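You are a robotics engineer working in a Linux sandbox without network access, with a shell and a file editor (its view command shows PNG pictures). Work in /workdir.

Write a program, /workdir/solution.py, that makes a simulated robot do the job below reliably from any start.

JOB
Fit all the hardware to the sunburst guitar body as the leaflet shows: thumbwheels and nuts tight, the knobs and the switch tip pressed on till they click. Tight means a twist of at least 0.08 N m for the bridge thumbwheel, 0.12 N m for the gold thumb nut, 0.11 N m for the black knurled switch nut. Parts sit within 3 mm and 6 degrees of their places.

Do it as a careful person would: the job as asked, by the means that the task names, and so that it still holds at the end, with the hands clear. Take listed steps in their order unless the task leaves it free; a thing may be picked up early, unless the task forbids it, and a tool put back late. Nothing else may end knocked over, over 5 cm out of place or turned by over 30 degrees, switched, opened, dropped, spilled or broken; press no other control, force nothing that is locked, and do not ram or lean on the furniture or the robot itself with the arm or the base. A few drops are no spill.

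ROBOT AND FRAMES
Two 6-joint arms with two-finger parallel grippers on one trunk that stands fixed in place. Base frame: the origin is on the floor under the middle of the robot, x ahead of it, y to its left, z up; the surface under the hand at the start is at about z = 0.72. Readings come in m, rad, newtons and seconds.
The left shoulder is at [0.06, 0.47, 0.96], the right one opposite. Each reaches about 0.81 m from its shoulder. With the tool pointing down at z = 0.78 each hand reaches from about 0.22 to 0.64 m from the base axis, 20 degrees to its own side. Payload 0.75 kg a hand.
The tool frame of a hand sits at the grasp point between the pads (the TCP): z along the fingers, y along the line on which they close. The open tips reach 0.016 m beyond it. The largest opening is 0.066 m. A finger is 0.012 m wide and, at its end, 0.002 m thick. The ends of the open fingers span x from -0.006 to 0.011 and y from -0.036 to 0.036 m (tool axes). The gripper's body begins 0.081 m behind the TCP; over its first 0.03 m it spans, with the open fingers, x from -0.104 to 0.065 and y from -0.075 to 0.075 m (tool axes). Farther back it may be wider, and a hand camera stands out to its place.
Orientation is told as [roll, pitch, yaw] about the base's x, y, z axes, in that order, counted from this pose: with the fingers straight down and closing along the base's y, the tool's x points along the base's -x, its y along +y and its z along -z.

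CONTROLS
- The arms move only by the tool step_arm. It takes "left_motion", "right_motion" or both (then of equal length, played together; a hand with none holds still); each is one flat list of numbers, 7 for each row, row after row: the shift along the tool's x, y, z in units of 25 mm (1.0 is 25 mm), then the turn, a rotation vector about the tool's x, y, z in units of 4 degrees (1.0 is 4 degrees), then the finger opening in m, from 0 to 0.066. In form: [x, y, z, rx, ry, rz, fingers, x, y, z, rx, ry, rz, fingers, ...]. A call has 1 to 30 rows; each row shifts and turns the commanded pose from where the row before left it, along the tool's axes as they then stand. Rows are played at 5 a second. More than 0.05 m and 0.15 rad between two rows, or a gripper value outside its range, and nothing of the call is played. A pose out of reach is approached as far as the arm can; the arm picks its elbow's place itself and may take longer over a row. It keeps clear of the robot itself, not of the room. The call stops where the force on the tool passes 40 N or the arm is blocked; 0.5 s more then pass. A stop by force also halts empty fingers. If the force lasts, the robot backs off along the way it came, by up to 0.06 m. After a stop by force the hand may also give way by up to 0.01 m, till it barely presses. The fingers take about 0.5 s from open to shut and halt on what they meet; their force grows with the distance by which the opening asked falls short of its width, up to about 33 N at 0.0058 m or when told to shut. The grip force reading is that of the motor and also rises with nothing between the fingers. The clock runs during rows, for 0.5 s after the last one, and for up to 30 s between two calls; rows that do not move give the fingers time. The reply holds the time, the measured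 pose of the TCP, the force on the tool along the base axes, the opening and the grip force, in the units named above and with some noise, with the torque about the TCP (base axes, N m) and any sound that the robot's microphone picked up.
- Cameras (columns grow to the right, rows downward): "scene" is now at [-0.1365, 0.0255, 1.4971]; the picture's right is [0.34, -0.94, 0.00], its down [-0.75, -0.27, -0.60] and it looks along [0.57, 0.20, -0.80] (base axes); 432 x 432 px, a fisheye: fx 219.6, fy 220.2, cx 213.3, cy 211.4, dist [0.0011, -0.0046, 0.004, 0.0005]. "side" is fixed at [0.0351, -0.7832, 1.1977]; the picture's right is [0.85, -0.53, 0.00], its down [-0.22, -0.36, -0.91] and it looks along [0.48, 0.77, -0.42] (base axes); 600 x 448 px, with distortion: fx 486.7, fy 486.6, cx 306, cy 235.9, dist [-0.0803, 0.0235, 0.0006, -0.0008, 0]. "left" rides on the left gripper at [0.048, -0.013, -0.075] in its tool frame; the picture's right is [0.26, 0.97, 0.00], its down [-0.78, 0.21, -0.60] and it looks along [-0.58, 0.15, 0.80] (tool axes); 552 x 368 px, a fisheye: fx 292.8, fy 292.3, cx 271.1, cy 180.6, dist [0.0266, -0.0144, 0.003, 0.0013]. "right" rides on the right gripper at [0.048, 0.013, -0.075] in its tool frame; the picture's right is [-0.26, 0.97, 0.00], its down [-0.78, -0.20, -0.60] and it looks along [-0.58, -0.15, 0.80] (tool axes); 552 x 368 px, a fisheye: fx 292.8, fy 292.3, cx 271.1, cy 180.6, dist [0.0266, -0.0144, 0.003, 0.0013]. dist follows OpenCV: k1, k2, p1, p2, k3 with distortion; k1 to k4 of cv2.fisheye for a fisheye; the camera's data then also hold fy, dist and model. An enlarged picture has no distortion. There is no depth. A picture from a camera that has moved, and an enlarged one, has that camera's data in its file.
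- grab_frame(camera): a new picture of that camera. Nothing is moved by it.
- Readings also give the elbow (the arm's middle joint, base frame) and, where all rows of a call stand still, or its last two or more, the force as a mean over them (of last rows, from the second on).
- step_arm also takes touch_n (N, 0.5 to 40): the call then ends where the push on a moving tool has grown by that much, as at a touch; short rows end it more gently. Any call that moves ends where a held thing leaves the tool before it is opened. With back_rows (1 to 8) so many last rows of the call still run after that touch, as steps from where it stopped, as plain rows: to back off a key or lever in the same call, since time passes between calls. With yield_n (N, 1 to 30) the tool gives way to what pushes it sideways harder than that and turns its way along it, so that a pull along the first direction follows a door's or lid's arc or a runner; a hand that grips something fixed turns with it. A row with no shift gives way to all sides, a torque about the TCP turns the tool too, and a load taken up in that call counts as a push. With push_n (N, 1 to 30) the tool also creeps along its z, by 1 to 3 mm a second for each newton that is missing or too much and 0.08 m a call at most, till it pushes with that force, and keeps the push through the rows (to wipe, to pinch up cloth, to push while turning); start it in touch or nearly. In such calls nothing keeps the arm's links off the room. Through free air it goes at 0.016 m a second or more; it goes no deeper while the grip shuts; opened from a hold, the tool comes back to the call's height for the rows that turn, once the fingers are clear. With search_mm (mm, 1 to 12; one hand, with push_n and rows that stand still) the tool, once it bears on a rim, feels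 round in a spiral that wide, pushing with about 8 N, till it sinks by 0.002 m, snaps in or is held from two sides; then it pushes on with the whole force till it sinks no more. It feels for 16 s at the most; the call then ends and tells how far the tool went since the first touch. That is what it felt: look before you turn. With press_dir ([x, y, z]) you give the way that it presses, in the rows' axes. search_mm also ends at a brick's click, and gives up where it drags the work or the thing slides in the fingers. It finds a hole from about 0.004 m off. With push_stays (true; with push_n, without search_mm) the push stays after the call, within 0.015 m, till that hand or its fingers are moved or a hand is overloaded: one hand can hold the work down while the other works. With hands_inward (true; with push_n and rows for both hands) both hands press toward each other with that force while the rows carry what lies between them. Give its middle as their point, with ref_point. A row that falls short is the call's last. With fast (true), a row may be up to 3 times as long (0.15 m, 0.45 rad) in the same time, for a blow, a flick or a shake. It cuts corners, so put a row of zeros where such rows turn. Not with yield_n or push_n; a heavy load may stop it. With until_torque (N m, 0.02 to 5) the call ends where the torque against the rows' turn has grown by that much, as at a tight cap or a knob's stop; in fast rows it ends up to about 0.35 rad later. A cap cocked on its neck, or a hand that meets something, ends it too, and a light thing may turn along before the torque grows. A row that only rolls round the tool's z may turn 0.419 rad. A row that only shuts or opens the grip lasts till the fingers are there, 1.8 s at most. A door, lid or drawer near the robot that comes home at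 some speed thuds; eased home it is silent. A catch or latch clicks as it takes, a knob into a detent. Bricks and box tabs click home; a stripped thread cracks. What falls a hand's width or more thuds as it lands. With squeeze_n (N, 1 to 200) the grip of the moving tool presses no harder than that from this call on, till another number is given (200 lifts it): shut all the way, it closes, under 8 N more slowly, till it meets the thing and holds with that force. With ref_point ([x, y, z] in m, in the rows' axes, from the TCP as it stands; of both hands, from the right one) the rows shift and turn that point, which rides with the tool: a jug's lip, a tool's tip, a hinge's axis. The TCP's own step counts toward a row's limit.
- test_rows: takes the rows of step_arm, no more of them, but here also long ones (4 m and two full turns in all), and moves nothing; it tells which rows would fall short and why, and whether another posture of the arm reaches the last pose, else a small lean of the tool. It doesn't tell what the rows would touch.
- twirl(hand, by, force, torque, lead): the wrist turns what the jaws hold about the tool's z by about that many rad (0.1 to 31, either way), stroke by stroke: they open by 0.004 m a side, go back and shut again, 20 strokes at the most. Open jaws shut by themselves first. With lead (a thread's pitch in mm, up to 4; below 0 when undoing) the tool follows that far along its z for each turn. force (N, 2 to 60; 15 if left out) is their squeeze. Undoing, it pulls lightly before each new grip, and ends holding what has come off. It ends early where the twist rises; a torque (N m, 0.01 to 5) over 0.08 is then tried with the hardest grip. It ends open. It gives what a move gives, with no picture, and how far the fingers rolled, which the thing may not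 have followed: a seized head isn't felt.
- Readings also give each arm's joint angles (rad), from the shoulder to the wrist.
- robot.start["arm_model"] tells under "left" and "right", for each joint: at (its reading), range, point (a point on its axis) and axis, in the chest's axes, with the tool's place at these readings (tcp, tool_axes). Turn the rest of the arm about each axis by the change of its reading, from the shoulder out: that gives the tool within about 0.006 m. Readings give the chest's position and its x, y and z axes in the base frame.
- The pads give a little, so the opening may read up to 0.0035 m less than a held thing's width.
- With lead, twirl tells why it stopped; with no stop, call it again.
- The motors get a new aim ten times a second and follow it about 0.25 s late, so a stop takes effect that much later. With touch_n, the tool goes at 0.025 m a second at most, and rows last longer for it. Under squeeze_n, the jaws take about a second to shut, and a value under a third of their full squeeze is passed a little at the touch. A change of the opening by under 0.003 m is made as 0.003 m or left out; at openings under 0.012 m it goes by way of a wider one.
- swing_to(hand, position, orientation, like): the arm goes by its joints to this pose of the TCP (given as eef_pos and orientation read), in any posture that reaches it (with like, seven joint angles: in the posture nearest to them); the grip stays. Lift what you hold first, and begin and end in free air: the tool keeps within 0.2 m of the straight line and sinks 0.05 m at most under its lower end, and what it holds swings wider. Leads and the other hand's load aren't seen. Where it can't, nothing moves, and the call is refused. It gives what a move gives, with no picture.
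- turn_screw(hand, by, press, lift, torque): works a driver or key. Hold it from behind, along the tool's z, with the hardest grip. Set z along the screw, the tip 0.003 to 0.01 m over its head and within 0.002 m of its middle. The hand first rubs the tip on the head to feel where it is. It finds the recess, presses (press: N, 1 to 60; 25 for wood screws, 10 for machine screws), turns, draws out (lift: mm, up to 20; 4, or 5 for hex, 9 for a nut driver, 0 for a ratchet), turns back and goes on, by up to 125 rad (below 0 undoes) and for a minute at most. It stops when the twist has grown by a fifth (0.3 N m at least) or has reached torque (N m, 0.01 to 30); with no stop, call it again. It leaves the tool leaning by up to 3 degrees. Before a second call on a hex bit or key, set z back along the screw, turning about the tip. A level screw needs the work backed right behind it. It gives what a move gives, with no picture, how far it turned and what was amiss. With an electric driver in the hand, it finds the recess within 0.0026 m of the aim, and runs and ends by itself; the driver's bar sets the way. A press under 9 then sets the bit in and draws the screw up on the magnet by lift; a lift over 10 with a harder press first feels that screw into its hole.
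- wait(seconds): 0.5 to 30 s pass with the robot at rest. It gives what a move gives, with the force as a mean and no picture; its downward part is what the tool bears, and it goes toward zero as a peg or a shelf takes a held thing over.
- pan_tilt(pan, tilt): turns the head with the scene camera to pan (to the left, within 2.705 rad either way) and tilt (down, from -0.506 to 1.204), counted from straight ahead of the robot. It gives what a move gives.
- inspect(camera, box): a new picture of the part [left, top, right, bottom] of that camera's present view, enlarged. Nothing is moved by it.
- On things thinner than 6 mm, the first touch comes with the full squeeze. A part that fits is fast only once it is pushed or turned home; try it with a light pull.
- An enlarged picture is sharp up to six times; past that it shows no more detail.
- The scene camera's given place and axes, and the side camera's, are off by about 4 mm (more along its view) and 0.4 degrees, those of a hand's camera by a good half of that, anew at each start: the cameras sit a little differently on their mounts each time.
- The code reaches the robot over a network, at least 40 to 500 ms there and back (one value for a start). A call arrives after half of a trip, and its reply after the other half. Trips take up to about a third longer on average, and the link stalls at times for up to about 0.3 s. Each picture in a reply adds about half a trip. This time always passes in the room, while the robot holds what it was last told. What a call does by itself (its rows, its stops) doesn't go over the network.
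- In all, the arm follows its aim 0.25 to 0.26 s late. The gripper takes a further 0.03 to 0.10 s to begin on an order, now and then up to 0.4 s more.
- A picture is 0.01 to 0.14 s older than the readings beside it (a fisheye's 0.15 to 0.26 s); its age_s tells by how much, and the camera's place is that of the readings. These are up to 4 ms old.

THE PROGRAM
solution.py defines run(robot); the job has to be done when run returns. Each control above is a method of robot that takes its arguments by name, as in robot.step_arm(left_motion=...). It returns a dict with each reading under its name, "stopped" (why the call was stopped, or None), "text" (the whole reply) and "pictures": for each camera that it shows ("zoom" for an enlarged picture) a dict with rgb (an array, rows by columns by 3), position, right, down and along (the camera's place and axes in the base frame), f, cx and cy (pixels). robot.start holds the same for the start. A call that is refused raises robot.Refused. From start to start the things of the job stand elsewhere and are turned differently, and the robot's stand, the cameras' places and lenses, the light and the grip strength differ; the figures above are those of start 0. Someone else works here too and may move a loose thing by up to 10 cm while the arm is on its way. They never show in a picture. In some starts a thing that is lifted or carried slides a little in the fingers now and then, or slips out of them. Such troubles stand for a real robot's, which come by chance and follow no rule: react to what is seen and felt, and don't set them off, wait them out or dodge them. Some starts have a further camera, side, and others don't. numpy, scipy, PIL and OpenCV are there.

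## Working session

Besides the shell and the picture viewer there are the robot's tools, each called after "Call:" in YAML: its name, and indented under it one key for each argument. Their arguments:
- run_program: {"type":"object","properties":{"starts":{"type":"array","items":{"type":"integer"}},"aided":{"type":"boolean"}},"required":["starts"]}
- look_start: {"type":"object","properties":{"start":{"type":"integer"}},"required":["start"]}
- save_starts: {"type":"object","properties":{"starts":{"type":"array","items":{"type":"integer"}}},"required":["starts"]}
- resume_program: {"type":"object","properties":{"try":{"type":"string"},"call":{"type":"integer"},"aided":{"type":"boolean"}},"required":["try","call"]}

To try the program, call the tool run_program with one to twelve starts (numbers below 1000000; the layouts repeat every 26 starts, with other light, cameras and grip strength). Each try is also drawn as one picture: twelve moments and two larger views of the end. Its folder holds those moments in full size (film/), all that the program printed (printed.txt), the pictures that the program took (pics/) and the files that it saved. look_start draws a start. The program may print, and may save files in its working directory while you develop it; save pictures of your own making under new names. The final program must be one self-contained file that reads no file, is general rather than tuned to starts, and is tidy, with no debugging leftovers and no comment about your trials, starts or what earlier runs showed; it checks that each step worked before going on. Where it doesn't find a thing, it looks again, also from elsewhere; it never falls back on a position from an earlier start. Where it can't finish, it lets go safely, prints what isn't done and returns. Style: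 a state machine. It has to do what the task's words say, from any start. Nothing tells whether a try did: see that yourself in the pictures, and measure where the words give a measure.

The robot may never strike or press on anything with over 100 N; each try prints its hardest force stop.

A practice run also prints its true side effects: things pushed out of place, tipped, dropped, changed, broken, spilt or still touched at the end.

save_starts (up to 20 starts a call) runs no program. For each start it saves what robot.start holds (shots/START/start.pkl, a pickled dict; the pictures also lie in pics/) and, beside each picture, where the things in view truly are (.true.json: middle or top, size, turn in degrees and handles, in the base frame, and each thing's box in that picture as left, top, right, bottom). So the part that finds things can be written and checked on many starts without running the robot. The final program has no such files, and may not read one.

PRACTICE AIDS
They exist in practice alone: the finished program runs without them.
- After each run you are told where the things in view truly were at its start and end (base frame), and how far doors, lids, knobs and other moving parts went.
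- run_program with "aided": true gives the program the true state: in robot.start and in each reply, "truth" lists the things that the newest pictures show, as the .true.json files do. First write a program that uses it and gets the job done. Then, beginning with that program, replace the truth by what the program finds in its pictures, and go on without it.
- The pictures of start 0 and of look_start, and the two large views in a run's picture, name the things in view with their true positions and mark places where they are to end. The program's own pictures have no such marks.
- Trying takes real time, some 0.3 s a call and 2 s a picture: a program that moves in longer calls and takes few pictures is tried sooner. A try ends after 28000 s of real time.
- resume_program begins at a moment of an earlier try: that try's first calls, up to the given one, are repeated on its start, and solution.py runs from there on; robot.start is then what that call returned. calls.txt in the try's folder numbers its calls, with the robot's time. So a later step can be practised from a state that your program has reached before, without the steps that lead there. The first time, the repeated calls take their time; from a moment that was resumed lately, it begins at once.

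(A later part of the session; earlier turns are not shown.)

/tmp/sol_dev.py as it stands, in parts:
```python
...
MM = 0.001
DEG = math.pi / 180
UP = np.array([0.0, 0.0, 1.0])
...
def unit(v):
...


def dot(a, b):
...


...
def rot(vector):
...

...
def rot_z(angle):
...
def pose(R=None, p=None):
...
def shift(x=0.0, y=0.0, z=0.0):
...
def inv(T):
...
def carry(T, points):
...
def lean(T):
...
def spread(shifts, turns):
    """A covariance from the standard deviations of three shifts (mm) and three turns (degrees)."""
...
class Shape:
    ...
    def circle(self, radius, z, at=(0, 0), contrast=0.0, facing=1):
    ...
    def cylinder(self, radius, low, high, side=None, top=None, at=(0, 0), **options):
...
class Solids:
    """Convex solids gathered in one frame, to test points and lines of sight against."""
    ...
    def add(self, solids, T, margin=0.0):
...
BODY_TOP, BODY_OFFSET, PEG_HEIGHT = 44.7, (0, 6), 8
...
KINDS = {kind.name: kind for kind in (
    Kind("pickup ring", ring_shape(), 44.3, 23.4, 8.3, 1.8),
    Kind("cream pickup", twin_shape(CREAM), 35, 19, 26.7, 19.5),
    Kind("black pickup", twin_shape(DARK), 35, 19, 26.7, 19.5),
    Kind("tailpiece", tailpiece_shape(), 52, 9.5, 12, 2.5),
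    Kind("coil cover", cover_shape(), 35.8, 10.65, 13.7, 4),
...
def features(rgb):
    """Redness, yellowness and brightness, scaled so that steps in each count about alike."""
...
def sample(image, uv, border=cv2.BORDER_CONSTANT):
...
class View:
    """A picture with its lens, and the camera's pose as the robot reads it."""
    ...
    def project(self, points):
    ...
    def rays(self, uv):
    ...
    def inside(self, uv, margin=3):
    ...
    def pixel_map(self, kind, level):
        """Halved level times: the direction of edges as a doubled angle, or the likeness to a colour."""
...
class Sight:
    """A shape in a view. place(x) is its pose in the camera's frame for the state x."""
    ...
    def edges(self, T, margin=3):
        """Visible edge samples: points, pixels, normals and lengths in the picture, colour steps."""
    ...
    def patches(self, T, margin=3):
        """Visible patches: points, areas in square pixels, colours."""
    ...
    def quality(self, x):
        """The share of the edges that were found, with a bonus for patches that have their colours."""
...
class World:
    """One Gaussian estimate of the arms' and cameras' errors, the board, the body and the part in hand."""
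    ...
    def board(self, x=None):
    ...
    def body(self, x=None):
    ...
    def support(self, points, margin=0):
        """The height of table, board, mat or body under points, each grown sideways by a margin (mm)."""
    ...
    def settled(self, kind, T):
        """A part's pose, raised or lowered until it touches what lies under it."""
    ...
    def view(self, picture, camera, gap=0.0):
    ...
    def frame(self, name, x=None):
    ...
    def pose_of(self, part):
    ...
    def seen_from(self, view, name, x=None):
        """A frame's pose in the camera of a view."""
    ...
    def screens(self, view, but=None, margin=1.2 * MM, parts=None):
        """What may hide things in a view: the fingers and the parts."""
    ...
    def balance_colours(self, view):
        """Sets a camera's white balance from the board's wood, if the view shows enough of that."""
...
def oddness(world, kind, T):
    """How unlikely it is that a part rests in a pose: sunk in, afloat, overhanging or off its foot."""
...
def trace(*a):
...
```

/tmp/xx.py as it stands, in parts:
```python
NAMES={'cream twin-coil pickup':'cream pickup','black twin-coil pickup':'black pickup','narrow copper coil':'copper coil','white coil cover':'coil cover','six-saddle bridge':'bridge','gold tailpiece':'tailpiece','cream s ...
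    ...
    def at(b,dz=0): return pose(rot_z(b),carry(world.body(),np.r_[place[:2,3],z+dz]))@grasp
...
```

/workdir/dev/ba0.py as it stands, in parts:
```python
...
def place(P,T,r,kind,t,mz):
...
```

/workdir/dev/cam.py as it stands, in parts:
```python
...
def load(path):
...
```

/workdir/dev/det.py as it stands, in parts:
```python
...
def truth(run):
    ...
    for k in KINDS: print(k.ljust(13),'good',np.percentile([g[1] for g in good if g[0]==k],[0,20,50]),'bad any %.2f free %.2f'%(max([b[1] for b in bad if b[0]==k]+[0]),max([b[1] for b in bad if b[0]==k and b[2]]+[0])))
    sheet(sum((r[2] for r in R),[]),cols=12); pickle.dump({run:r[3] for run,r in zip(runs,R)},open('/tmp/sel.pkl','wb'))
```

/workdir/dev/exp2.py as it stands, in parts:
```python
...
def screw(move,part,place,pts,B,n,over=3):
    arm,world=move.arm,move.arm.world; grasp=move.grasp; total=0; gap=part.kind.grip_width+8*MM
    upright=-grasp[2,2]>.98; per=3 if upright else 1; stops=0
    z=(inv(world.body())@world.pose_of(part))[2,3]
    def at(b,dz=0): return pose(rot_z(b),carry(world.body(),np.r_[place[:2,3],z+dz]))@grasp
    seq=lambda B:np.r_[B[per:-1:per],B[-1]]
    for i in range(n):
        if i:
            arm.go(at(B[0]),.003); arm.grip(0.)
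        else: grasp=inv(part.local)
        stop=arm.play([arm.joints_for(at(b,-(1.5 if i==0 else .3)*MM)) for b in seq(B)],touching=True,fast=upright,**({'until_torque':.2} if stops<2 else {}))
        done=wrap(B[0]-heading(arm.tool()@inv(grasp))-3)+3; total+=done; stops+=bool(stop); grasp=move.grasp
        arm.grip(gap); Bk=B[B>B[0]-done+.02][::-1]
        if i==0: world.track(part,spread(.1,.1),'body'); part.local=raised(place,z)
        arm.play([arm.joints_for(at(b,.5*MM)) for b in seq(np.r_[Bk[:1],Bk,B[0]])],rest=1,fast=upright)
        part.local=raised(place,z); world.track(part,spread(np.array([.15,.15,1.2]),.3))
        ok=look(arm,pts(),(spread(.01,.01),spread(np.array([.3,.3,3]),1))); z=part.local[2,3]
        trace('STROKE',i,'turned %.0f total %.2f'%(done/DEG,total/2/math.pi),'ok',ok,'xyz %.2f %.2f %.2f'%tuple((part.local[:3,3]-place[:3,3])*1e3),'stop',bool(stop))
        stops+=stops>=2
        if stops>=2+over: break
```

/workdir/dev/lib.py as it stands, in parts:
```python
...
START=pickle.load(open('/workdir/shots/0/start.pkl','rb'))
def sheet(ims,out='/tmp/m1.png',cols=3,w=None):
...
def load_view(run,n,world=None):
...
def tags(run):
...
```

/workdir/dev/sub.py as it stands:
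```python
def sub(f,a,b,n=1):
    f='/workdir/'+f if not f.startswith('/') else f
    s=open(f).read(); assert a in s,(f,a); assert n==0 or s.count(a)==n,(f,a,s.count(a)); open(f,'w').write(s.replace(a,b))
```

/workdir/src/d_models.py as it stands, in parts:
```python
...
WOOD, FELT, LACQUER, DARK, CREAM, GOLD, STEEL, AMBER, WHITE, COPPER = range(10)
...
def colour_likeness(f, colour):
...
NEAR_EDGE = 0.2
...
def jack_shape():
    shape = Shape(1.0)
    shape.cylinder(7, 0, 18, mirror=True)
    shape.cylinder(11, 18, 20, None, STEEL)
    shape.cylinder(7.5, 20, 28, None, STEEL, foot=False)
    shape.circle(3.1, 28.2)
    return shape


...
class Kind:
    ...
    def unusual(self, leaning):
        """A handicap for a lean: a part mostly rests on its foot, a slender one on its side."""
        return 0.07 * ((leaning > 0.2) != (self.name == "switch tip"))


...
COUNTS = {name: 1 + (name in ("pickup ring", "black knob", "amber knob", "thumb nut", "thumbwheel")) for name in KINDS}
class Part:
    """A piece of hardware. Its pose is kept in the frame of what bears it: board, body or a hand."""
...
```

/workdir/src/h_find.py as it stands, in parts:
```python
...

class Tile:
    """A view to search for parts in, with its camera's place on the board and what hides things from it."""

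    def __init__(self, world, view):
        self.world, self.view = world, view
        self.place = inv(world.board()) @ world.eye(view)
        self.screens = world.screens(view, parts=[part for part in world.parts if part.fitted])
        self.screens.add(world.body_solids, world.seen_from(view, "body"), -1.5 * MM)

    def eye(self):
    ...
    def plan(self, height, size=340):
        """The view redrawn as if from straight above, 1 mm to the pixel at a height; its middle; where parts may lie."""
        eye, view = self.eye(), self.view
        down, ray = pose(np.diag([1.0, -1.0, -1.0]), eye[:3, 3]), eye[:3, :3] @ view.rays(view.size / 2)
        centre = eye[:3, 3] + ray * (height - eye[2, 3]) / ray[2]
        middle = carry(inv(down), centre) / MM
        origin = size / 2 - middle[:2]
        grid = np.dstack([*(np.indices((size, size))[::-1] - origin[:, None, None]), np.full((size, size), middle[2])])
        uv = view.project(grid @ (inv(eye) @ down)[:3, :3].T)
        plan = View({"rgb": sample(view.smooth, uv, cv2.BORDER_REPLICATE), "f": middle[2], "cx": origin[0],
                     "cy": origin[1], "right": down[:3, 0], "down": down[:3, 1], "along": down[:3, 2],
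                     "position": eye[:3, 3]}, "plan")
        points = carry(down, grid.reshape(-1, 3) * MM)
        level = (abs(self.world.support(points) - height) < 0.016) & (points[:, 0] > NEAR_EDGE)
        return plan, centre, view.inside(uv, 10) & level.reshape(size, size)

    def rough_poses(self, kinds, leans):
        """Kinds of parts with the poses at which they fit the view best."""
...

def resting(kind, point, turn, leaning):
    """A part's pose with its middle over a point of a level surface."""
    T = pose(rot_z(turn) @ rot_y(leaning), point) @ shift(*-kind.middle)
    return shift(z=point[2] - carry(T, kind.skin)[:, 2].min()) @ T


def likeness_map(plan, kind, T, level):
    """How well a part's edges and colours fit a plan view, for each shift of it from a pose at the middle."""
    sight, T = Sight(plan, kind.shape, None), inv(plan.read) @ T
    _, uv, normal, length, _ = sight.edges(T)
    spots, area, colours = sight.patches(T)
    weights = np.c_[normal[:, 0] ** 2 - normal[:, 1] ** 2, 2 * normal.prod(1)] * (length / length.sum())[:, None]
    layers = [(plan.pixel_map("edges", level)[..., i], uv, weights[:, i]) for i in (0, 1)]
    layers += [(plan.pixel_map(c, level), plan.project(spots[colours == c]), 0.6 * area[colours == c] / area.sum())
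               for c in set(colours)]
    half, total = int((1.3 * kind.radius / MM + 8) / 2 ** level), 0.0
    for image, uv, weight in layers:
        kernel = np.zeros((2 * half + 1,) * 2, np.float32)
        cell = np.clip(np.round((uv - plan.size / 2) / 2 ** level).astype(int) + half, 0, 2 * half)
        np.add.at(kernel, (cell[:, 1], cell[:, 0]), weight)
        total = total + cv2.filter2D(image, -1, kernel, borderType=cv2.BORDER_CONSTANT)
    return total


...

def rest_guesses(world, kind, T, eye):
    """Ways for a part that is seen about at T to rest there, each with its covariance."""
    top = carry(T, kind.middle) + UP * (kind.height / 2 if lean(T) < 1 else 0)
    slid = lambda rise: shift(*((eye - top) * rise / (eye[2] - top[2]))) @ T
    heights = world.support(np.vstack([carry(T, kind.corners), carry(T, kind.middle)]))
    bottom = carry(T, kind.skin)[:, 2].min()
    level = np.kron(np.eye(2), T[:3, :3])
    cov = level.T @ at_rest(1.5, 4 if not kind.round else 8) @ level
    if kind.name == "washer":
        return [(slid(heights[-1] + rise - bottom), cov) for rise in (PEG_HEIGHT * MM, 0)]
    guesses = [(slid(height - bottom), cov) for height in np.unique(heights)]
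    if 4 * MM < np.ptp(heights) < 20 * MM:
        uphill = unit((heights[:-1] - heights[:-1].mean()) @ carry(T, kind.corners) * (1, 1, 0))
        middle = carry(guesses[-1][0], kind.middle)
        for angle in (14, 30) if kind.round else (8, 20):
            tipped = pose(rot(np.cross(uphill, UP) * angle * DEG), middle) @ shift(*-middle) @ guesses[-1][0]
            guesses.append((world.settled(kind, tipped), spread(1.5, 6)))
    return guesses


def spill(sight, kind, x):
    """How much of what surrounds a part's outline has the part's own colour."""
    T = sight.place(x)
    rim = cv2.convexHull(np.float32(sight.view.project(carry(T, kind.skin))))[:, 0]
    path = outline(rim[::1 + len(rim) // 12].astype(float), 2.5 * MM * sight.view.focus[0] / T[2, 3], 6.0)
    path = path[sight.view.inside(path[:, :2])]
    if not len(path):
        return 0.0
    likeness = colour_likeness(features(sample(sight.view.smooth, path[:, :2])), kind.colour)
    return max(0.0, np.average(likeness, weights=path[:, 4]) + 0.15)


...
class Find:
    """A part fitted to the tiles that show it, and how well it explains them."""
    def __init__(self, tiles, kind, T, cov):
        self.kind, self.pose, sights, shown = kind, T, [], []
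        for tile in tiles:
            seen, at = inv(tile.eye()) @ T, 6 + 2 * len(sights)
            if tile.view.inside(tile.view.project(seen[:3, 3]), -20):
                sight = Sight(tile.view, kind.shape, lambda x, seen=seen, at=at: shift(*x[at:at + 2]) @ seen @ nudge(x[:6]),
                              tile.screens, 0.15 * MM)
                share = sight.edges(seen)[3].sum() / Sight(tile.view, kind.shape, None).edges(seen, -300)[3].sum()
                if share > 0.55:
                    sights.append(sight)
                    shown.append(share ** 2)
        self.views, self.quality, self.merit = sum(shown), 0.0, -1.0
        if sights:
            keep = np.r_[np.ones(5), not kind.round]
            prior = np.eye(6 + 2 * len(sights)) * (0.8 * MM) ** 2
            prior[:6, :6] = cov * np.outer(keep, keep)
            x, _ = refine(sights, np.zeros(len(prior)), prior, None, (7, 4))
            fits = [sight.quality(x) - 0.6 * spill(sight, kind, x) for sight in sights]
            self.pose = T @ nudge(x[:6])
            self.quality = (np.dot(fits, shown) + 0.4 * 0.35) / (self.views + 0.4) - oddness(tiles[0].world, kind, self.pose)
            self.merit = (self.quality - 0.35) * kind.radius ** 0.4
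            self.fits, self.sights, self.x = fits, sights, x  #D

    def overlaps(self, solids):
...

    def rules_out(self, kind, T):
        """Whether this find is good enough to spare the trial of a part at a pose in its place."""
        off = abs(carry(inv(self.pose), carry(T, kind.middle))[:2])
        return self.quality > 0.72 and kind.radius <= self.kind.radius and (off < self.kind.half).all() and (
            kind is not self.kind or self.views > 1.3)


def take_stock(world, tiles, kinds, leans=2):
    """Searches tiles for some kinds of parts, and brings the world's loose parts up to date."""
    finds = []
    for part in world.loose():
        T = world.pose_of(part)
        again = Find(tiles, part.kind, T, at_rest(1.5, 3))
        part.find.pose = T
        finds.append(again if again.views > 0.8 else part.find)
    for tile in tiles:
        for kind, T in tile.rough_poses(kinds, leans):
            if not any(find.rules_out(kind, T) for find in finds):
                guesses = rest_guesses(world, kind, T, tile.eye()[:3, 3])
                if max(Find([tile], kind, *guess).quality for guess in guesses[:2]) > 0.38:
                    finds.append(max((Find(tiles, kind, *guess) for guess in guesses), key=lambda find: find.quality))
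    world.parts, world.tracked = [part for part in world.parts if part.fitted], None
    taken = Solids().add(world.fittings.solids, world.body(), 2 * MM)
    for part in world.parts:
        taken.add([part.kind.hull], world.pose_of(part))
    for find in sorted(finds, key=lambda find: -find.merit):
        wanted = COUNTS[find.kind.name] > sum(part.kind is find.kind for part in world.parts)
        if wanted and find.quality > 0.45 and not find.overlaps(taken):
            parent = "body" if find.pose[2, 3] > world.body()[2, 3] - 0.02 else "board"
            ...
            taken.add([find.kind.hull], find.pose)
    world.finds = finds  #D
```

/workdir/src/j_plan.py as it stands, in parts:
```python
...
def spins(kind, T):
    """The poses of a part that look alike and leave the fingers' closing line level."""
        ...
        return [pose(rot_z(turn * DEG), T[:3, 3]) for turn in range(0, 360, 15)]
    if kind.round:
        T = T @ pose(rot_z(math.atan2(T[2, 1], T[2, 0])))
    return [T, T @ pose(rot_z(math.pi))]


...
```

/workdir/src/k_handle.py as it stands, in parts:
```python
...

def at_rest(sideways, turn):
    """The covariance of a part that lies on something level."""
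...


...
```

View /tmp/m1.png

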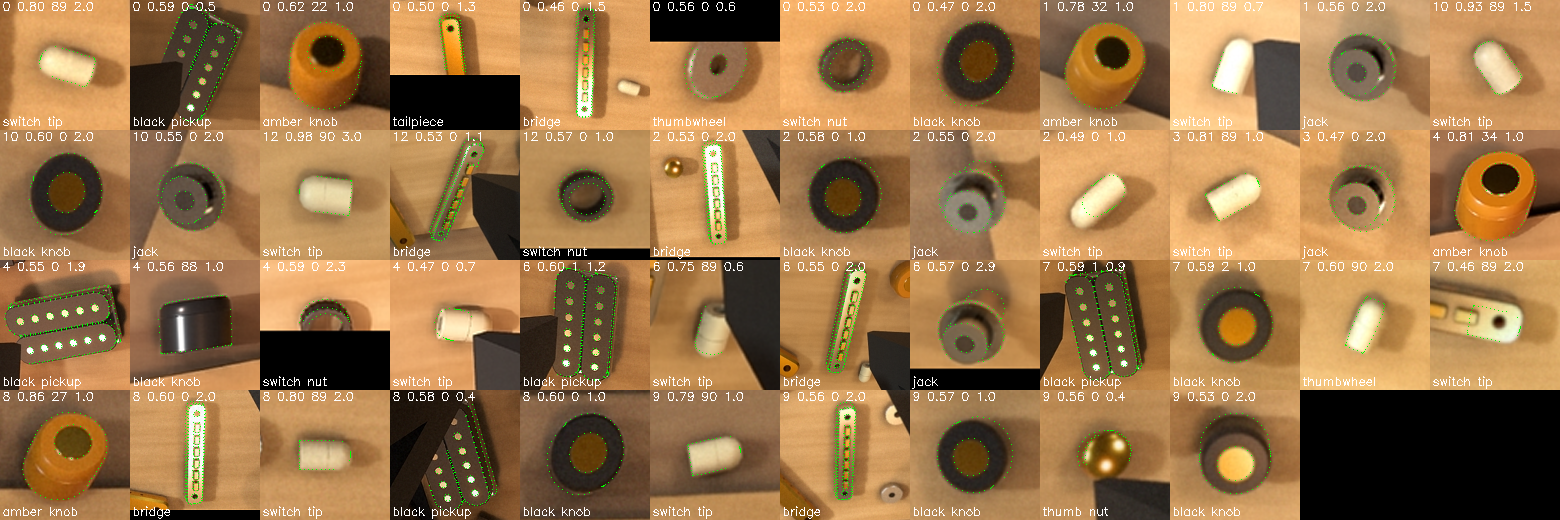

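```bash
cd /workdir && python3 - <<'E'
exec(open('/workdir/dev/sub.py').read())
s=open('/workdir/src/h_find.py').read()
a=s.index('def rest_guesses'); b=s.index('def spill')
s=s[:a]+'''def turned_about(T, point, vector):
    return pose(rot(vector), point) @ shift(*-point) @ T


def rest_guesses(world, kind, T, eye):
    """Ways for a part that is seen about at T to rest there, each with its covariance."""
    top = carry(T, kind.middle) + UP * (kind.height / 2 if lean(T) < 1 else 0)
    bottom = carry(T, kind.skin)[:, 2].min()
    slid = lambda height: shift(*((eye - top) * (height - bottom) / (eye[2] - top[2]))) @ T
    heights = world.support(np.vstack([carry(T, kind.corners), carry(T, kind.middle)]))
    poses = [slid(height) for height in np.unique(heights)]
    if kind.name == "washer":
        poses.append(slid(heights[-1] + PEG_HEIGHT * MM))
    if 1 < lean(T) < 2:
        poses += [turned_about(P, carry(P, kind.middle), UP * math.pi) for P in poses]
        poses = [P @ shift(*kind.middle) @ pose(rot_z(0)) @ shift(*-kind.middle) for P in poses]
    guesses = [(P, at_rest(P, 1.5, 8 if kind.round else 4)) for P in poses]
    if lean(T) < 1 and 4 * MM < np.ptp(heights) < 20 * MM:
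        uphill = unit((heights[:-1] - heights[:-1].mean()) @ carry(T, kind.corners) * (1, 1, 0))
        high = slid(heights.max())
        for angle in (14, 30) if kind.round else (8, 20):
            tipped = turned_about(high, carry(high, kind.middle), np.cross(uphill, UP) * angle * DEG)
            guesses.append((world.settled(kind, tipped), spread(1.5, 6)))
    return guesses


'''.replace('''        poses = [P @ shift(*kind.middle) @ pose(rot_z(0)) @ shift(*-kind.middle) for P in poses]
''','')+s[b:]
s=s.replace('for guess in guesses[:2]) > 0.38','for guess in guesses[:4]) > 0.36').replace('at_rest(1.5, 3))','at_rest(T, 1.5, 3))')
s=s.replace('''class Tile:''','''def at_rest(T, sideways, turn):
    """The covariance, in its own axes, of a part that rests at T on something level."""
    level = np.kron(np.eye(2), T[:3, :3])
    return level.T @ spread(np.array([1, 1, 0.15]) * sideways, np.array([0.1, 0.1, 1]) * turn) @ level


class Tile:''')
open('/workdir/src/h_find.py','w').write(s)
s=open('/workdir/src/k_handle.py').read()
a=s.index('def at_rest'); b=s.index('HELD =')
open('/workdir/src/k_handle.py','w').write(s[:a]+s[b:])
E
cat > /tmp/a.py <<'E'
__name__='x'
exec(open('/workdir/dev/det.py').read())
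ims=[]
for run,name in (('017_start12','jack'),('017_start13','jack'),('017_start7','bridge')):
    tiles=[]; w=World(START); k=KINDS[name]
    for n,p in tags(run)['tile']:
        x=load_view(run,n+1)[1].x; v,w=load_view(run,n,w); w.x=x; w.parts=[]; w.balance_colours(v); tiles.append(Tile(w,v))
    T=truth(run); W=np.array([t['centre'] for t in T if 'washer' in t['name']][0]); B=np.r_[W[:2]+(.088,.2756),.729]
    t=[t for t in T if NAMES[t['name']]==name][0]; P=carry(w.board(),t['centre']-B)
    for tile in tiles[3:]:
        for kind,T in tile.rough_poses([k],2):
            d=np.linalg.norm((carry(T,k.middle)-P)[:2])
            if d<.02:
                F=[Find([tile],k,*g) for g in rest_guesses(w,k,T,tile.eye()[:3,3])]; G=[Find(tiles,k,*g) for g in rest_guesses(w,k,T,tile.eye()[:3,3])]; trace(run,d*1e3,lean(T)/DEG,[f.quality for f in F],[f.quality for f in G])
                f=max(F,key=lambda f:f.quality)
                if f.views:
                    s=f.sights[0]; v=s.view; S=s.place(f.x); c=carry(S,f.kind.middle); u=v.project(c); kk=130/(max(.022,f.kind.radius*1.2)/c[2]*v.focus[0]); M=np.array([[kk,0,130-kk*u[0]],[0,kk,130-kk*u[1]]]); im=cv2.warpAffine(v.rgb,M,(260,260),flags=cv2.INTER_CUBIC)
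                    for u,h in zip(s.drawn[0],s.hits): cv2.circle(im,tuple(int(c) for c in M@np.r_[u,1]),1,(0,255,0) if h>.4 else (255,0,0),-1)
                    cv2.putText(im,'%.2f %.2f %.2f'%(s.match,s.quality(f.x),spill(s,k,f.x)),(2,12),0,.5,(255,255,255)); ims.append(im)
sheet(ims,cols=6)
E
python3 /tmp/a.py
```

```text
017_start12 16.4 0 (0.27 0.209 0.2 0.192) (0.243 0.225 0.224 0.232)
017_start12 19.8 77.5 (0.111 0.268 -0.0532 0.091) (0.0107 0.221 0.0711 0.0956)
017_start12 14.5 77.5 (0.0545 0.195 -0.141 0.0213) (0.0252 0.131 -0.153 -0.0546)
017_start13 9.71 0 (0.113) (0.119)
017_start13 17.6 77.5 (-0.123 0.0108 -0.0331 0.108) (-0.157 -0.0566 -0.0477 0.0621)
017_start13 18.5 0 (0.0876 0.229 0.18 0.258) (0.0153 0.145 0.136 0.181)
017_start13 13.6 77.5 (-0.00866 0.154 0.0898 0.086) (0.214 0.141 0.0882 0.0562)
017_start7 1.71 0 (0.49) (0.443)
017_start7 12 0 (0.351) (0.333)
017_start7 11.5 0 (0.344) (0.3)
017_start7 3.38 0 (0.404) (0.442)
017_start7 3.99 0 (0.456) (0.444)
```

View /tmp/m1.png

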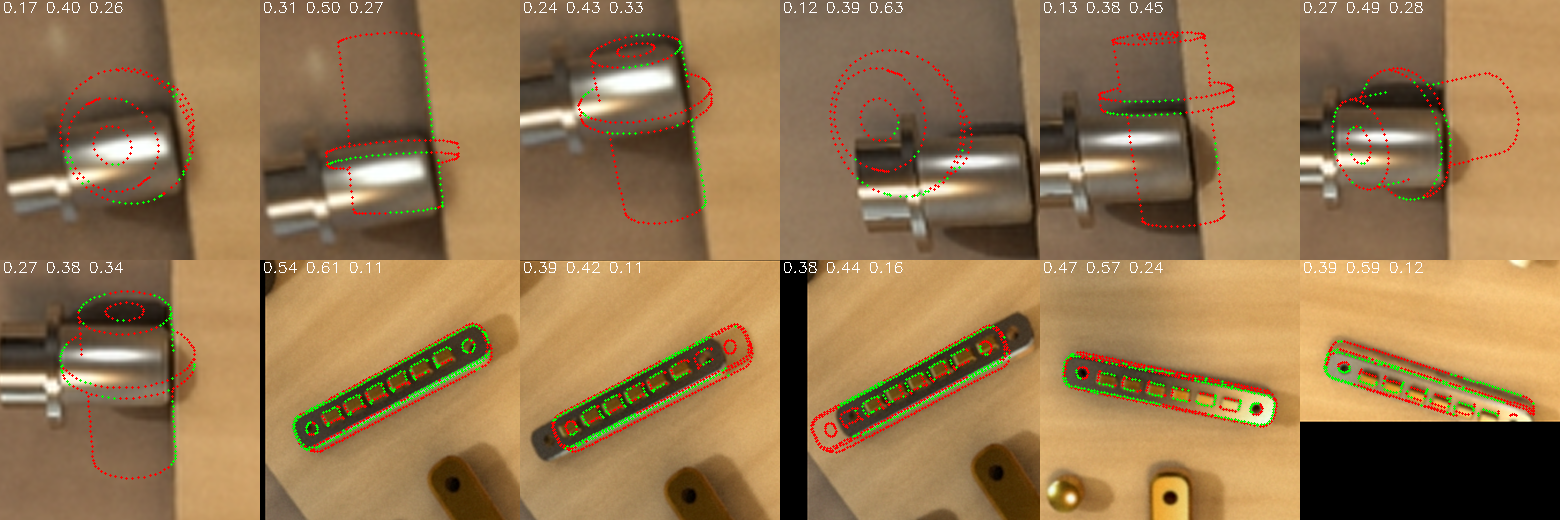

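```bash
cd /workdir && python3 - <<'E'
exec(open('/workdir/dev/sub.py').read())
sub('src/h_find.py','''    likeness = colour_likeness(features(sample(sight.view.smooth, path[:, :2])), kind.colour)
    return max(0.0, np.average(likeness, weights=path[:, 4]) + 0.15)''','''    f = features(sample(sight.view.smooth, path[:, :2]))
    return np.average(np.maximum(colour_likeness(f, kind.colour) - colour_likeness(f, WOOD), 0), weights=path[:, 4])''')
sub('src/h_find.py','''        level = (abs(self.world.support(points) - height) < 0.016) & (points[:, 0] > NEAR_EDGE)
        return plan, centre, view.inside(uv, 10) & level.reshape(size, size)''','''        ground = np.float32(self.world.support(points).reshape(size, size) - height)
        plan.pixel_map("edges", 0)[cv2.morphologyEx(ground, cv2.MORPH_GRADIENT, np.ones((7, 7))) > 0] *= 0.25
        return plan, centre, view.inside(uv, 10) & (abs(ground) < 0.016) & (points[:, 0] > NEAR_EDGE).reshape(size, size)''')
sub('src/d_models.py','''    shape.cylinder(7, 0, 18, mirror=True)
    shape.cylinder(11, 18, 20, None, STEEL)
    shape.cylinder(7.5, 20, 28, None, STEEL, foot=False)''','''    shape.cylinder(7, 0, 18, STEEL)
    shape.cylinder(11, 18, 20, None, STEEL)
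    shape.cylinder(7.5, 20, 28, STEEL, STEEL, foot=False)''')
E
python3 dev/det.py 017
```

```text
017_start1 20 32 s 81
017_start0 20 34 s 104
017_start10 18 30 s 59 jack - None/0 qNone; amber knob [54. -4.  5.] 0/90 q0.98;
017_start12 17 32 s 73 jack - None/77 qNone; amber knob [ -55. -116.   -8.] 2/0 q0.91;
017_start13 18 33 s 75 jack - None/77 qNone;
017_start2 20 31 s 59
017_start3 19 34 s 75 copper coil - None/0 qNone;
017_start4 19 33 s 74 cream pickup - None/0 qNone;
017_start6 19 33 s 74
017_start7 18 35 s 118 thumbwheel [121. -88.  15.] 91/0 q0.61; amber knob [ -2. -95.   1.] 1/0 q0.87;
017_start8 20 31 s 67
017_start9 19 34 s 86 copper coil - None/0 qNone;
pickup ring   good [0.79 0.88 0.9 ] bad any 0.28 free 0.28
cream pickup  good [0.6  0.62 0.64] bad any 0.43 free 0.00
black pickup  good [0.55 0.59 0.62] bad any 0.44 free 0.00
tailpiece     good [0.51 0.72 0.82] bad any 0.00 free 0.00
coil cover    good [0.7  0.89 0.94] bad any 0.47 free 0.40
copper coil   good [0.72 0.74 0.77] bad any 0.65 free 0.46
bridge        good [0.46 0.53 0.58] bad any 0.43 free 0.00
washer        good [0.87 0.97 1.  ] bad any 0.34 free 0.00
black knob    good [0.47 0.59 0.66] bad any 0.69 free 0.45
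amber knob    good [0.63 0.78 0.87] bad any 0.58 free 0.00
jack          good [0.48 0.6  0.63] bad any 0.47 free 0.45
thumb nut     good [0.56 0.68 0.75] bad any 0.42 free 0.00
switch nut    good [0.53 0.6  0.67] bad any 0.52 free 0.52
thumbwheel    good [0.56 0.69 0.74] bad any 0.63 free 0.61
switch tip    good [0.45 0.71 0.8 ] bad any 0.55 free 0.55
```

View /tmp/m1.png

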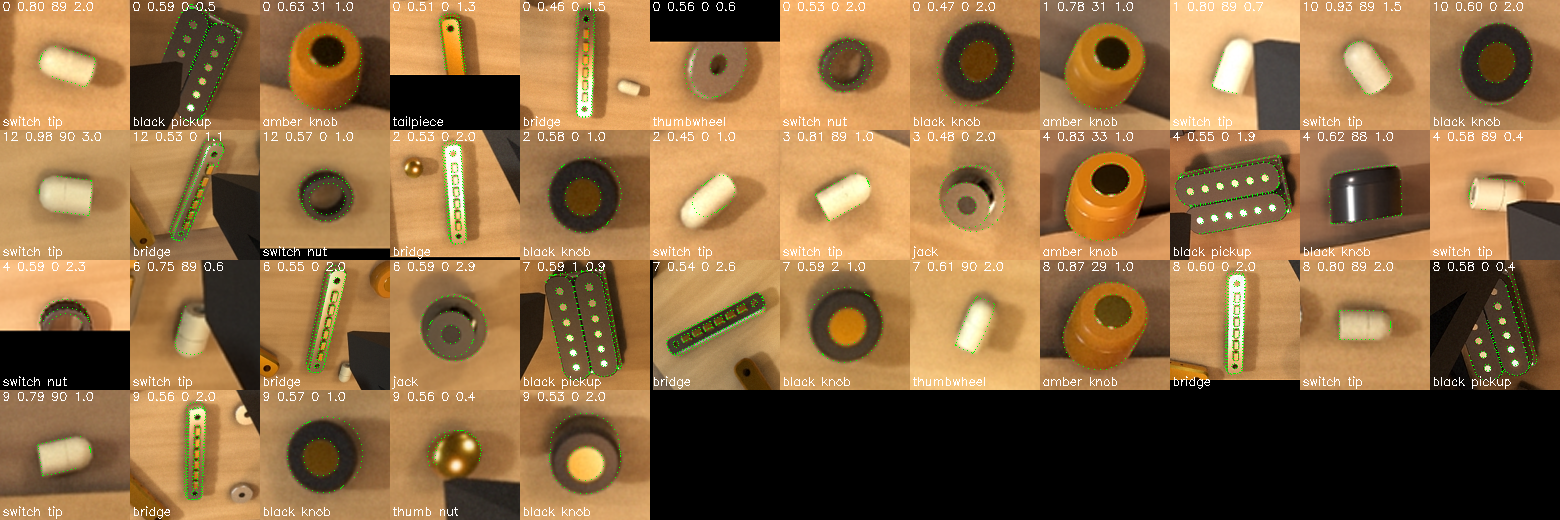

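```bash
cd /workdir && python3 - <<'E'
exec(open('/workdir/dev/sub.py').read())
s=open('/workdir/src/h_find.py').read()
a=s.index('class Tile'); b=s.index('def resting')
s=s[:a]+'''class Tile:
    """A view to search for parts in, with its camera's place on the board and what hides things from it."""

    def __init__(self, world, view):
        self.world, self.view = world, view
        self.place = inv(world.board()) @ world.eye(view)
        self.screens = world.screens(view, parts=[part for part in world.parts if part.fitted])
        self.screens.add(world.body_solids, world.seen_from(view, "body"), -1.5 * MM)

    def eye(self):
        return self.world.board() @ self.place


class Plan:
    """A tile redrawn as if from straight above, with 1 mm to the pixel at one height."""

    def __init__(self, tile, height, size=340):
        self.tile, eye, view = tile, tile.eye(), tile.view
        down, ray = pose(np.diag([1.0, -1.0, -1.0]), eye[:3, 3]), eye[:3, :3] @ view.rays(view.size / 2)
        self.centre = eye[:3, 3] + ray * (height - eye[2, 3]) / ray[2]
        middle = carry(inv(down), self.centre) / MM
        origin = size / 2 - middle[:2]
        grid = np.dstack([*(np.indices((size, size))[::-1] - origin[:, None, None]), np.full((size, size), middle[2])])
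        uv = view.project(grid @ (inv(eye) @ down)[:3, :3].T)
        self.view = View({"rgb": sample(view.smooth, uv, cv2.BORDER_REPLICATE), "f": middle[2], "cx": origin[0],
                          "cy": origin[1], "right": down[:3, 0], "down": down[:3, 1], "along": down[:3, 2],
                          "position": eye[:3, 3]}, "plan")
        points = carry(down, grid.reshape(-1, 3) * MM)
        ground = np.float32(tile.world.support(points).reshape(size, size) - height)
        self.view.pixel_map("edges", 0)[cv2.morphologyEx(ground, cv2.MORPH_GRADIENT, np.ones((7, 7))) > 0] *= 0.25
        self.free = np.uint8(view.inside(uv, 10) & (abs(ground) < 0.016) & (points[:, 0] > NEAR_EDGE).reshape(size, size))

    def occupy(self, kind, T):
        rim = cv2.convexHull(np.int32(self.view.project(carry(inv(self.view.read) @ T, kind.corners))))
        cv2.fillConvexPoly(self.free, rim, 0)

    def likeness(self, kind, T, level):
        """How well a part's edges and colours fit, for each shift of it from a pose at the centre."""
        view = self.view
        sight, T = Sight(view, kind.shape, None), inv(view.read) @ T
        _, uv, normal, length, _ = sight.edges(T)
        spots, area, colours = sight.patches(T)
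        weights = np.c_[normal[:, 0] ** 2 - normal[:, 1] ** 2, 2 * normal.prod(1)] * (length / length.sum())[:, None]
        layers = [(view.pixel_map("edges", level)[..., i], uv, weights[:, i]) for i in (0, 1)]
        layers += [(view.pixel_map(c, level), view.project(spots[colours == c]), 0.6 * area[colours == c] / area.sum())
                   for c in set(colours)]
        half, total = int((1.3 * kind.radius / MM + 8) / 2 ** level), 0.0
        for image, uv, weight in layers:
            kernel = np.zeros((2 * half + 1,) * 2, np.float32)
            cell = np.clip(np.round((uv - view.size / 2) / 2 ** level).astype(int) + half, 0, 2 * half)
            np.add.at(kernel, (cell[:, 1], cell[:, 0]), weight)
            total = total + cv2.filter2D(image, -1, kernel, borderType=cv2.BORDER_CONSTANT)
        return total

    def rough_poses(self, kind, leaning):
        """The poses at which a part with this lean fits best."""
        level = 0 if kind.round else 1
        turns = np.arange(0, 180, 6) if level else np.arange(0, 360, 15) if math.sin(leaning) > 0.5 else [0]
        poses = [resting(kind, self.centre, turn * DEG, leaning) for turn in turns]
        scores = np.array([self.likeness(kind, T, level) for T in poses])
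        best = scores.max(0) * self.free[::2 ** level, ::2 ** level]
        for _ in range(3 + 2 * kind.round):
            row, column = np.unravel_index(best.argmax(), best.shape)
            if best[row, column] < 0.36:
                break
            T = poses[scores[:, row, column].argmax()]
            step = (np.array([column, row]) * 2 ** level - self.view.size / 2) * (1, -1)
            yield shift(*(step * (self.view.read[2, 3] - T[2, 3] - kind.height) / self.view.focus)) @ T
            cv2.circle(best, (int(column), int(row)), int(kind.half[1] / MM + 4) // 2 ** level, 0, -1)


'''+s[b:]
a=s.index('def likeness_map'); b=s.index('def turned_about')
s=s[:a]+s[b:]
a=s.index('    def rules_out'); b=s.index('def take_stock')
s=s[:a].rstrip()+'\n\n\n'+s[b:]
a=s.index('    for tile in tiles:\n        for kind, T in tile.rough'); b=s.index('    world.parts, world.tracked =')
s=s[:a]+'''    plans = [Plan(tile, frame[2, 3]) for tile in tiles for frame in (world.board(), world.body())]
    for part in world.parts:
        for plan in plans if part.fitted or part.kind not in kinds else ():
            plan.occupy(part.kind, world.pose_of(part))
    for kind, leaning in [(kind, kind.leans[i]) for i in range(leans) for kind in kinds if i < len(kind.leans)]:
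        for plan in plans:
            for T in plan.rough_poses(kind, leaning) if plan.free.mean() > 0.04 else ():
                guesses = rest_guesses(world, kind, T, plan.tile.eye()[:3, 3])
                if max(Find([plan.tile], kind, *guess).quality for guess in guesses[:4]) > 0.36:
                    finds.append(max((Find(tiles, kind, *guess) for guess in guesses), key=lambda find: find.quality))
                    if finds[-1].quality > (0.76 if kind.radius < 0.016 else 0.58) and finds[-1].views > 1.3:
                        for other in plans:
                            other.occupy(kind, finds[-1].pose)
'''+s[b:]
open('/workdir/src/h_find.py','w').write(s)
E
python3 dev/det.py 017
```

```text
017_start1 20 39 s 85
017_start0 20 41 s 96
017_start10 18 41 s 58 jack - None/0 qNone; amber knob [54. -4.  5.] 0/90 q0.98;
017_start12 18 42 s 68 jack - None/77 qNone; amber knob [ -55. -116.   -8.] 2/0 q0.91;
017_start13 18 42 s 68 jack - None/77 qNone;
017_start2 19 43 s 84
017_start3 19 43 s 65 copper coil - None/0 qNone;
017_start4 19 46 s 82 cream pickup - None/0 qNone;
017_start6 19 43 s 93
017_start7 18 43 s 104 thumbwheel [121. -87.  15.] 90/0 q0.61; amber knob [ -2. -95.   1.] 1/0 q0.87;
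017_start8 20 39 s 75
017_start9 19 41 s 70 copper coil - None/0 qNone;
pickup ring   good [0.79 0.88 0.9 ] bad any 0.28 free 0.28
cream pickup  good [0.59 0.62 0.64] bad any 0.43 free 0.00
black pickup  good [0.55 0.59 0.62] bad any 0.00 free 0.00
tailpiece     good [0.51 0.72 0.82] bad any 0.00 free 0.00
coil cover    good [0.7  0.89 0.94] bad any 0.40 free 0.40
copper coil   good [0.69 0.73 0.76] bad any 0.65 free 0.41
bridge        good [0.46 0.53 0.58] bad any 0.00 free 0.00
washer        good [0.87 0.97 1.  ] bad any 0.34 free 0.00
black knob    good [0.47 0.58 0.65] bad any 0.69 free 0.43
amber knob    good [0.63 0.78 0.87] bad any 0.59 free 0.34
jack          good [0.48 0.6  0.63] bad any 0.47 free 0.45
thumb nut     good [0.56 0.68 0.76] bad any 0.45 free 0.00
switch nut    good [0.53 0.6  0.67] bad any 0.66 free 0.52
thumbwheel    good [0.56 0.69 0.74] bad any 0.61 free 0.61
switch tip    good [0.5  0.77 0.8 ] bad any 0.60 free 0.48
```

```bash
cd /workdir && cat > /tmp/a.py <<'E'
__name__='x'
exec(open('/workdir/dev/det.py').read())
ims=[]; S=pickle.load(open('/tmp/sel.pkl','rb'))
def hitcrop(f,i=0,z=260):
    s=f.sights[i]; v=s.view; S=s.place(f.x); c=carry(S,f.kind.middle); u=v.project(c); kk=z/2/(max(.02,f.kind.radius*1.2)/c[2]*v.focus[0]); M=np.array([[kk,0,z/2-kk*u[0]],[0,kk,z/2-kk*u[1]]]); im=cv2.warpAffine(v.rgb,M,(z,z),flags=cv2.INTER_CUBIC)
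    for u,h in zip(s.drawn[0],s.hits): cv2.circle(im,tuple(int(c) for c in M@np.r_[u,1]),1,(0,255,0) if h>.4 else (255,0,0),-1)
    cv2.putText(im,'%.2f %.2f %.2f'%(s.match,s.quality(f.x),spill(s,f.kind,f.x)),(2,12),0,.5,(255,255,255)); return im
for run,name,li in (('017_start12','jack',1),('017_start13','jack',1),('017_start10','jack',0),('017_start7','switch tip',1),('017_start2','switch tip',1)):
    tiles=[]; w=World(START); k=KINDS[name]
    for n,p in tags(run)['tile']:
        x=load_view(run,n+1)[1].x; v,w=load_view(run,n,w); w.x=x; w.parts=[]; w.balance_colours(v); tiles.append(Tile(w,v))
    T=truth(run); W=np.array([t['centre'] for t in T if 'washer' in t['name']][0]); B=np.r_[W[:2]+(.088,.2756),.729]
    if name=='jack':
        t=[t for t in T if NAMES[t['name']]==name][0]; P=carry(w.board(),t['centre']-B); P[2]=w.support(P[None])[0]
    elif run[-1]=='7': P=carry(w.board(),[L for n,L in S[run] if n=='thumbwheel' and lean(L)>1][0]@np.r_[KINDS['thumbwheel'].middle,1])if 0 else (w.board()@[L for n,L in S[run] if n=='thumbwheel' and lean(L)>1][0]@np.r_[KINDS['thumbwheel'].middle,1])[:3]; P[2]=w.board()[2,3]
    else:
        t=tiles[3]; r=t.eye()[:3,:3]@t.view.rays(np.array([455.,120])); P=t.eye()[:3,3]+r*(w.board()[2,3]+.005-t.eye()[2,3])/r[2]; P[2]-=.005
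    for tile in tiles[3:]:
        F=[Find([tile],k,T,at_rest(T,2,10)) for a in (range(0,360,15) if li else [0]) for d in ((0,0),(3,0),(-3,0),(0,3),(0,-3)) for T in [resting(k,P+np.r_[d,0]*MM,a*DEG,k.leans[li])]]
        f=max(F,key=lambda f:f.quality)
        if f.views:
            ims.append(hitcrop(f)); pl=Plan(tile,w.board()[2,3]); R=list(pl.rough_poses(k,k.leans[li])); 
            T0=f.pose.copy(); T0[:3,3]+=pl.centre-carry(f.pose,k.middle)*(1,1,0)-(0,0,pl.centre[2]); L=pl.likeness(k,T0,0); u=pl.view.project(carry(inv(pl.view.read),carry(f.pose,k.middle))).astype(int)
            trace(run,f.quality,oddness(w,k,f.pose),'rough here',L[u[1]-3:u[1]+4,u[0]-3:u[0]+4].max(),'max',(L*pl.free).max(),[round(np.linalg.norm(carry(T,k.middle)-carry(f.pose,k.middle))*1e3) for T in R])
sheet(ims,cols=6)
E
python3 /tmp/a.py
```

```text
017_start12 0.3 0.07 rough here 0.191 max 0.246 (226)
017_start12 0.495 0.07 rough here 0.407 max 0.422 (24 17 211 191 18)
017_start12 0.578 0.07 rough here 0.394 max 0.46 (214 30 225 259 86)
017_start13 0.541 0.07 rough here 0.434 max 0.434 (18 13 21 187 212)
017_start13 0.552 0.07 rough here 0.461 max 0.49 (189 11 23 16 192)
017_start10 0.555 0 rough here 0.625 max 0.918 (86 78 4 186 164)
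017_start10 0.634 0 rough here 0.726 max 0.981 (129 4 80 76 165)
017_start7 0.59 0 rough here 0.921 max 0.921 (3 87 69 91 75)
017_start7 0.45 0 rough here 0.864 max 0.864 (5 95 93 89 74)
017_start2 0.614 0 rough here 0.915 max 0.915 (4 90 79 144 77)
```

View /tmp/m1.png

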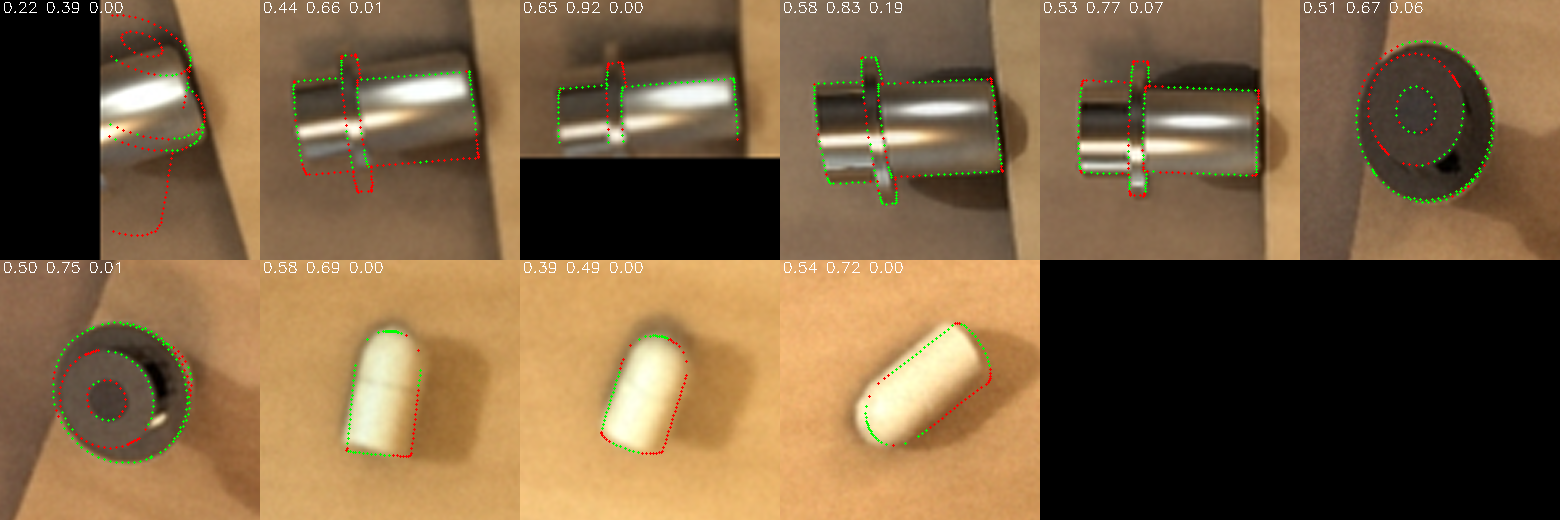

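```bash
cd /workdir && python3 - <<'E'
exec(open('/workdir/dev/sub.py').read())
sub('src/h_find.py','''        self.free = np.uint8(''','''        backdrop = cv2.medianBlur(np.uint8(np.clip(self.view.smooth, 0, 255)), 51)
        off = (self.view.pixel_map("features", 0) - features(np.float32(backdrop))) / np.float32((0.09, 0.17, 0.13))
        self.foreground = 0.6 - np.exp(-0.5 * dot(off, off))
        self.free = np.uint8(''')
sub('src/h_find.py','''        half, total = int(''','''        if kind.round:
            layers.append((self.foreground, view.project(spots), 0.4 * area / area.sum()))
        half, total = int(''')
sub('src/h_find.py','''        for _ in range(3 + 2 * kind.round):''','''        for _ in range(3 + 4 * kind.round):''')
sub('src/h_find.py','''            cv2.circle(best, (int(column), int(row)), int(kind.half[1] / MM + 4) // 2 ** level, 0, -1)''','''            cv2.circle(best, (int(column), int(row)), int(kind.half[1] / MM * (0.5 if leaning else 1.5)) // 2 ** level, 0, -1)''')
sub('src/d_models.py','''        """A handicap for a lean: a part mostly rests on its foot, a slender one on its side."""
        return 0.07 * ((leaning > 0.2) != (self.name == "switch tip"))''','''        """A handicap for a lean: the slenderer a part, the likelier it lies on its side."""
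        odds = 0.12 * math.log(1.3 * self.half[0] * 2 / self.height)
        return max(0.0, odds if leaning > 0.8 else 0.05 if leaning > 0.2 else -3 * odds)''')
s=open('/workdir/src/h_find.py').read()
a=s.index('    for find in sorted(finds, key=lambda find: -find.merit)'); b=s.index('    world.finds = finds')
s=s[:a]+'''    wanted = {kind: COUNTS[kind.name] - sum(part.kind is kind for part in world.parts) for kind in KINDS.values()}
    for find in best_set([find for find in finds if find.quality > 0.44 and not find.overlaps(taken)], wanted):
        parent = "body" if find.pose[2, 3] > world.body()[2, 3] - 0.02 else "board"
        world.parts.append(Part(find.kind, parent, inv(world.frame(parent)) @ find.pose, find))
'''+s[b:]
s=s.replace('''def take_stock''','''def best_set(finds, wanted):
    """The finds that explain the most without overlapping, and without more of a kind than are wanted."""
    finds = sorted(finds, key=lambda find: -find.merit)
    hulls = [Solids().add([find.kind.hull], find.pose) for find in finds]
    clash = np.array([[find.overlaps(hull) for hull in hulls] for find in finds]).reshape(len(finds), len(finds))
    clash |= clash.T

    def greedy(chosen):
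        for i, find in enumerate(finds):
            if sum(finds[j].kind is find.kind for j in chosen) < wanted[find.kind] and not clash[i, chosen].any():
                chosen.append(i)
        return chosen

    best = greedy([])
    for i, find in enumerate(finds):
        if i not in best and wanted[find.kind] > 0:
            other = greedy([i] + [j for j in best if not clash[i, j] and finds[j].kind is not find.kind])
            best = max(best, other, key=lambda chosen: sum(finds[j].merit for j in chosen))
    return [finds[i] for i in best]


def take_stock''')
open('/workdir/src/h_find.py','w').write(s)
E
python3 dev/det.py 017
```

```text
017_start1 20 49 s 93
017_start0 20 50 s 119
017_start10 18 48 s 72 jack - None/0 qNone; amber knob [54. -4.  5.] 0/90 q0.98;
017_start12 19 50 s 82 jack [-11.   9.   0.] 79/77 q0.44; amber knob [ -55. -116.   -8.] 2/0 q0.91;
017_start13 19 49 s 66 jack - None/77 qNone;
017_start2 20 49 s 90
017_start3 19 47 s 60 copper coil - None/0 qNone;
017_start4 19 50 s 86 cream pickup - None/0 qNone;
017_start6 19 49 s 93
017_start7 19 50 s 110 amber knob [ -2. -95.   1.] 1/0 q0.87;
017_start8 20 43 s 69
017_start9 19 44 s 66 copper coil - None/0 qNone;
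pickup ring   good [0.79 0.88 0.9 ] bad any 0.28 free 0.28
cream pickup  good [0.59 0.62 0.64] bad any 0.43 free 0.00
black pickup  good [0.55 0.59 0.62] bad any 0.00 free 0.00
tailpiece     good [0.51 0.72 0.82] bad any 0.00 free 0.00
coil cover    good [0.7  0.89 0.94] bad any 0.40 free 0.40
copper coil   good [0.69 0.73 0.76] bad any 0.65 free 0.41
bridge        good [0.46 0.53 0.58] bad any 0.00 free 0.00
washer        good [0.87 0.97 1.  ] bad any 0.34 free 0.00
black knob    good [0.47 0.59 0.65] bad any 0.69 free 0.42
amber knob    good [0.65 0.81 0.87] bad any 0.59 free 0.00
jack          good [0.44 0.57 0.62] bad any 0.47 free 0.44
thumb nut     good [0.56 0.68 0.76] bad any 0.45 free 0.39
switch nut    good [0.53 0.6  0.67] bad any 0.58 free 0.47
thumbwheel    good [0.56 0.69 0.74] bad any 0.54 free 0.46
switch tip    good [0.5  0.6  0.79] bad any 0.55 free 0.48
```

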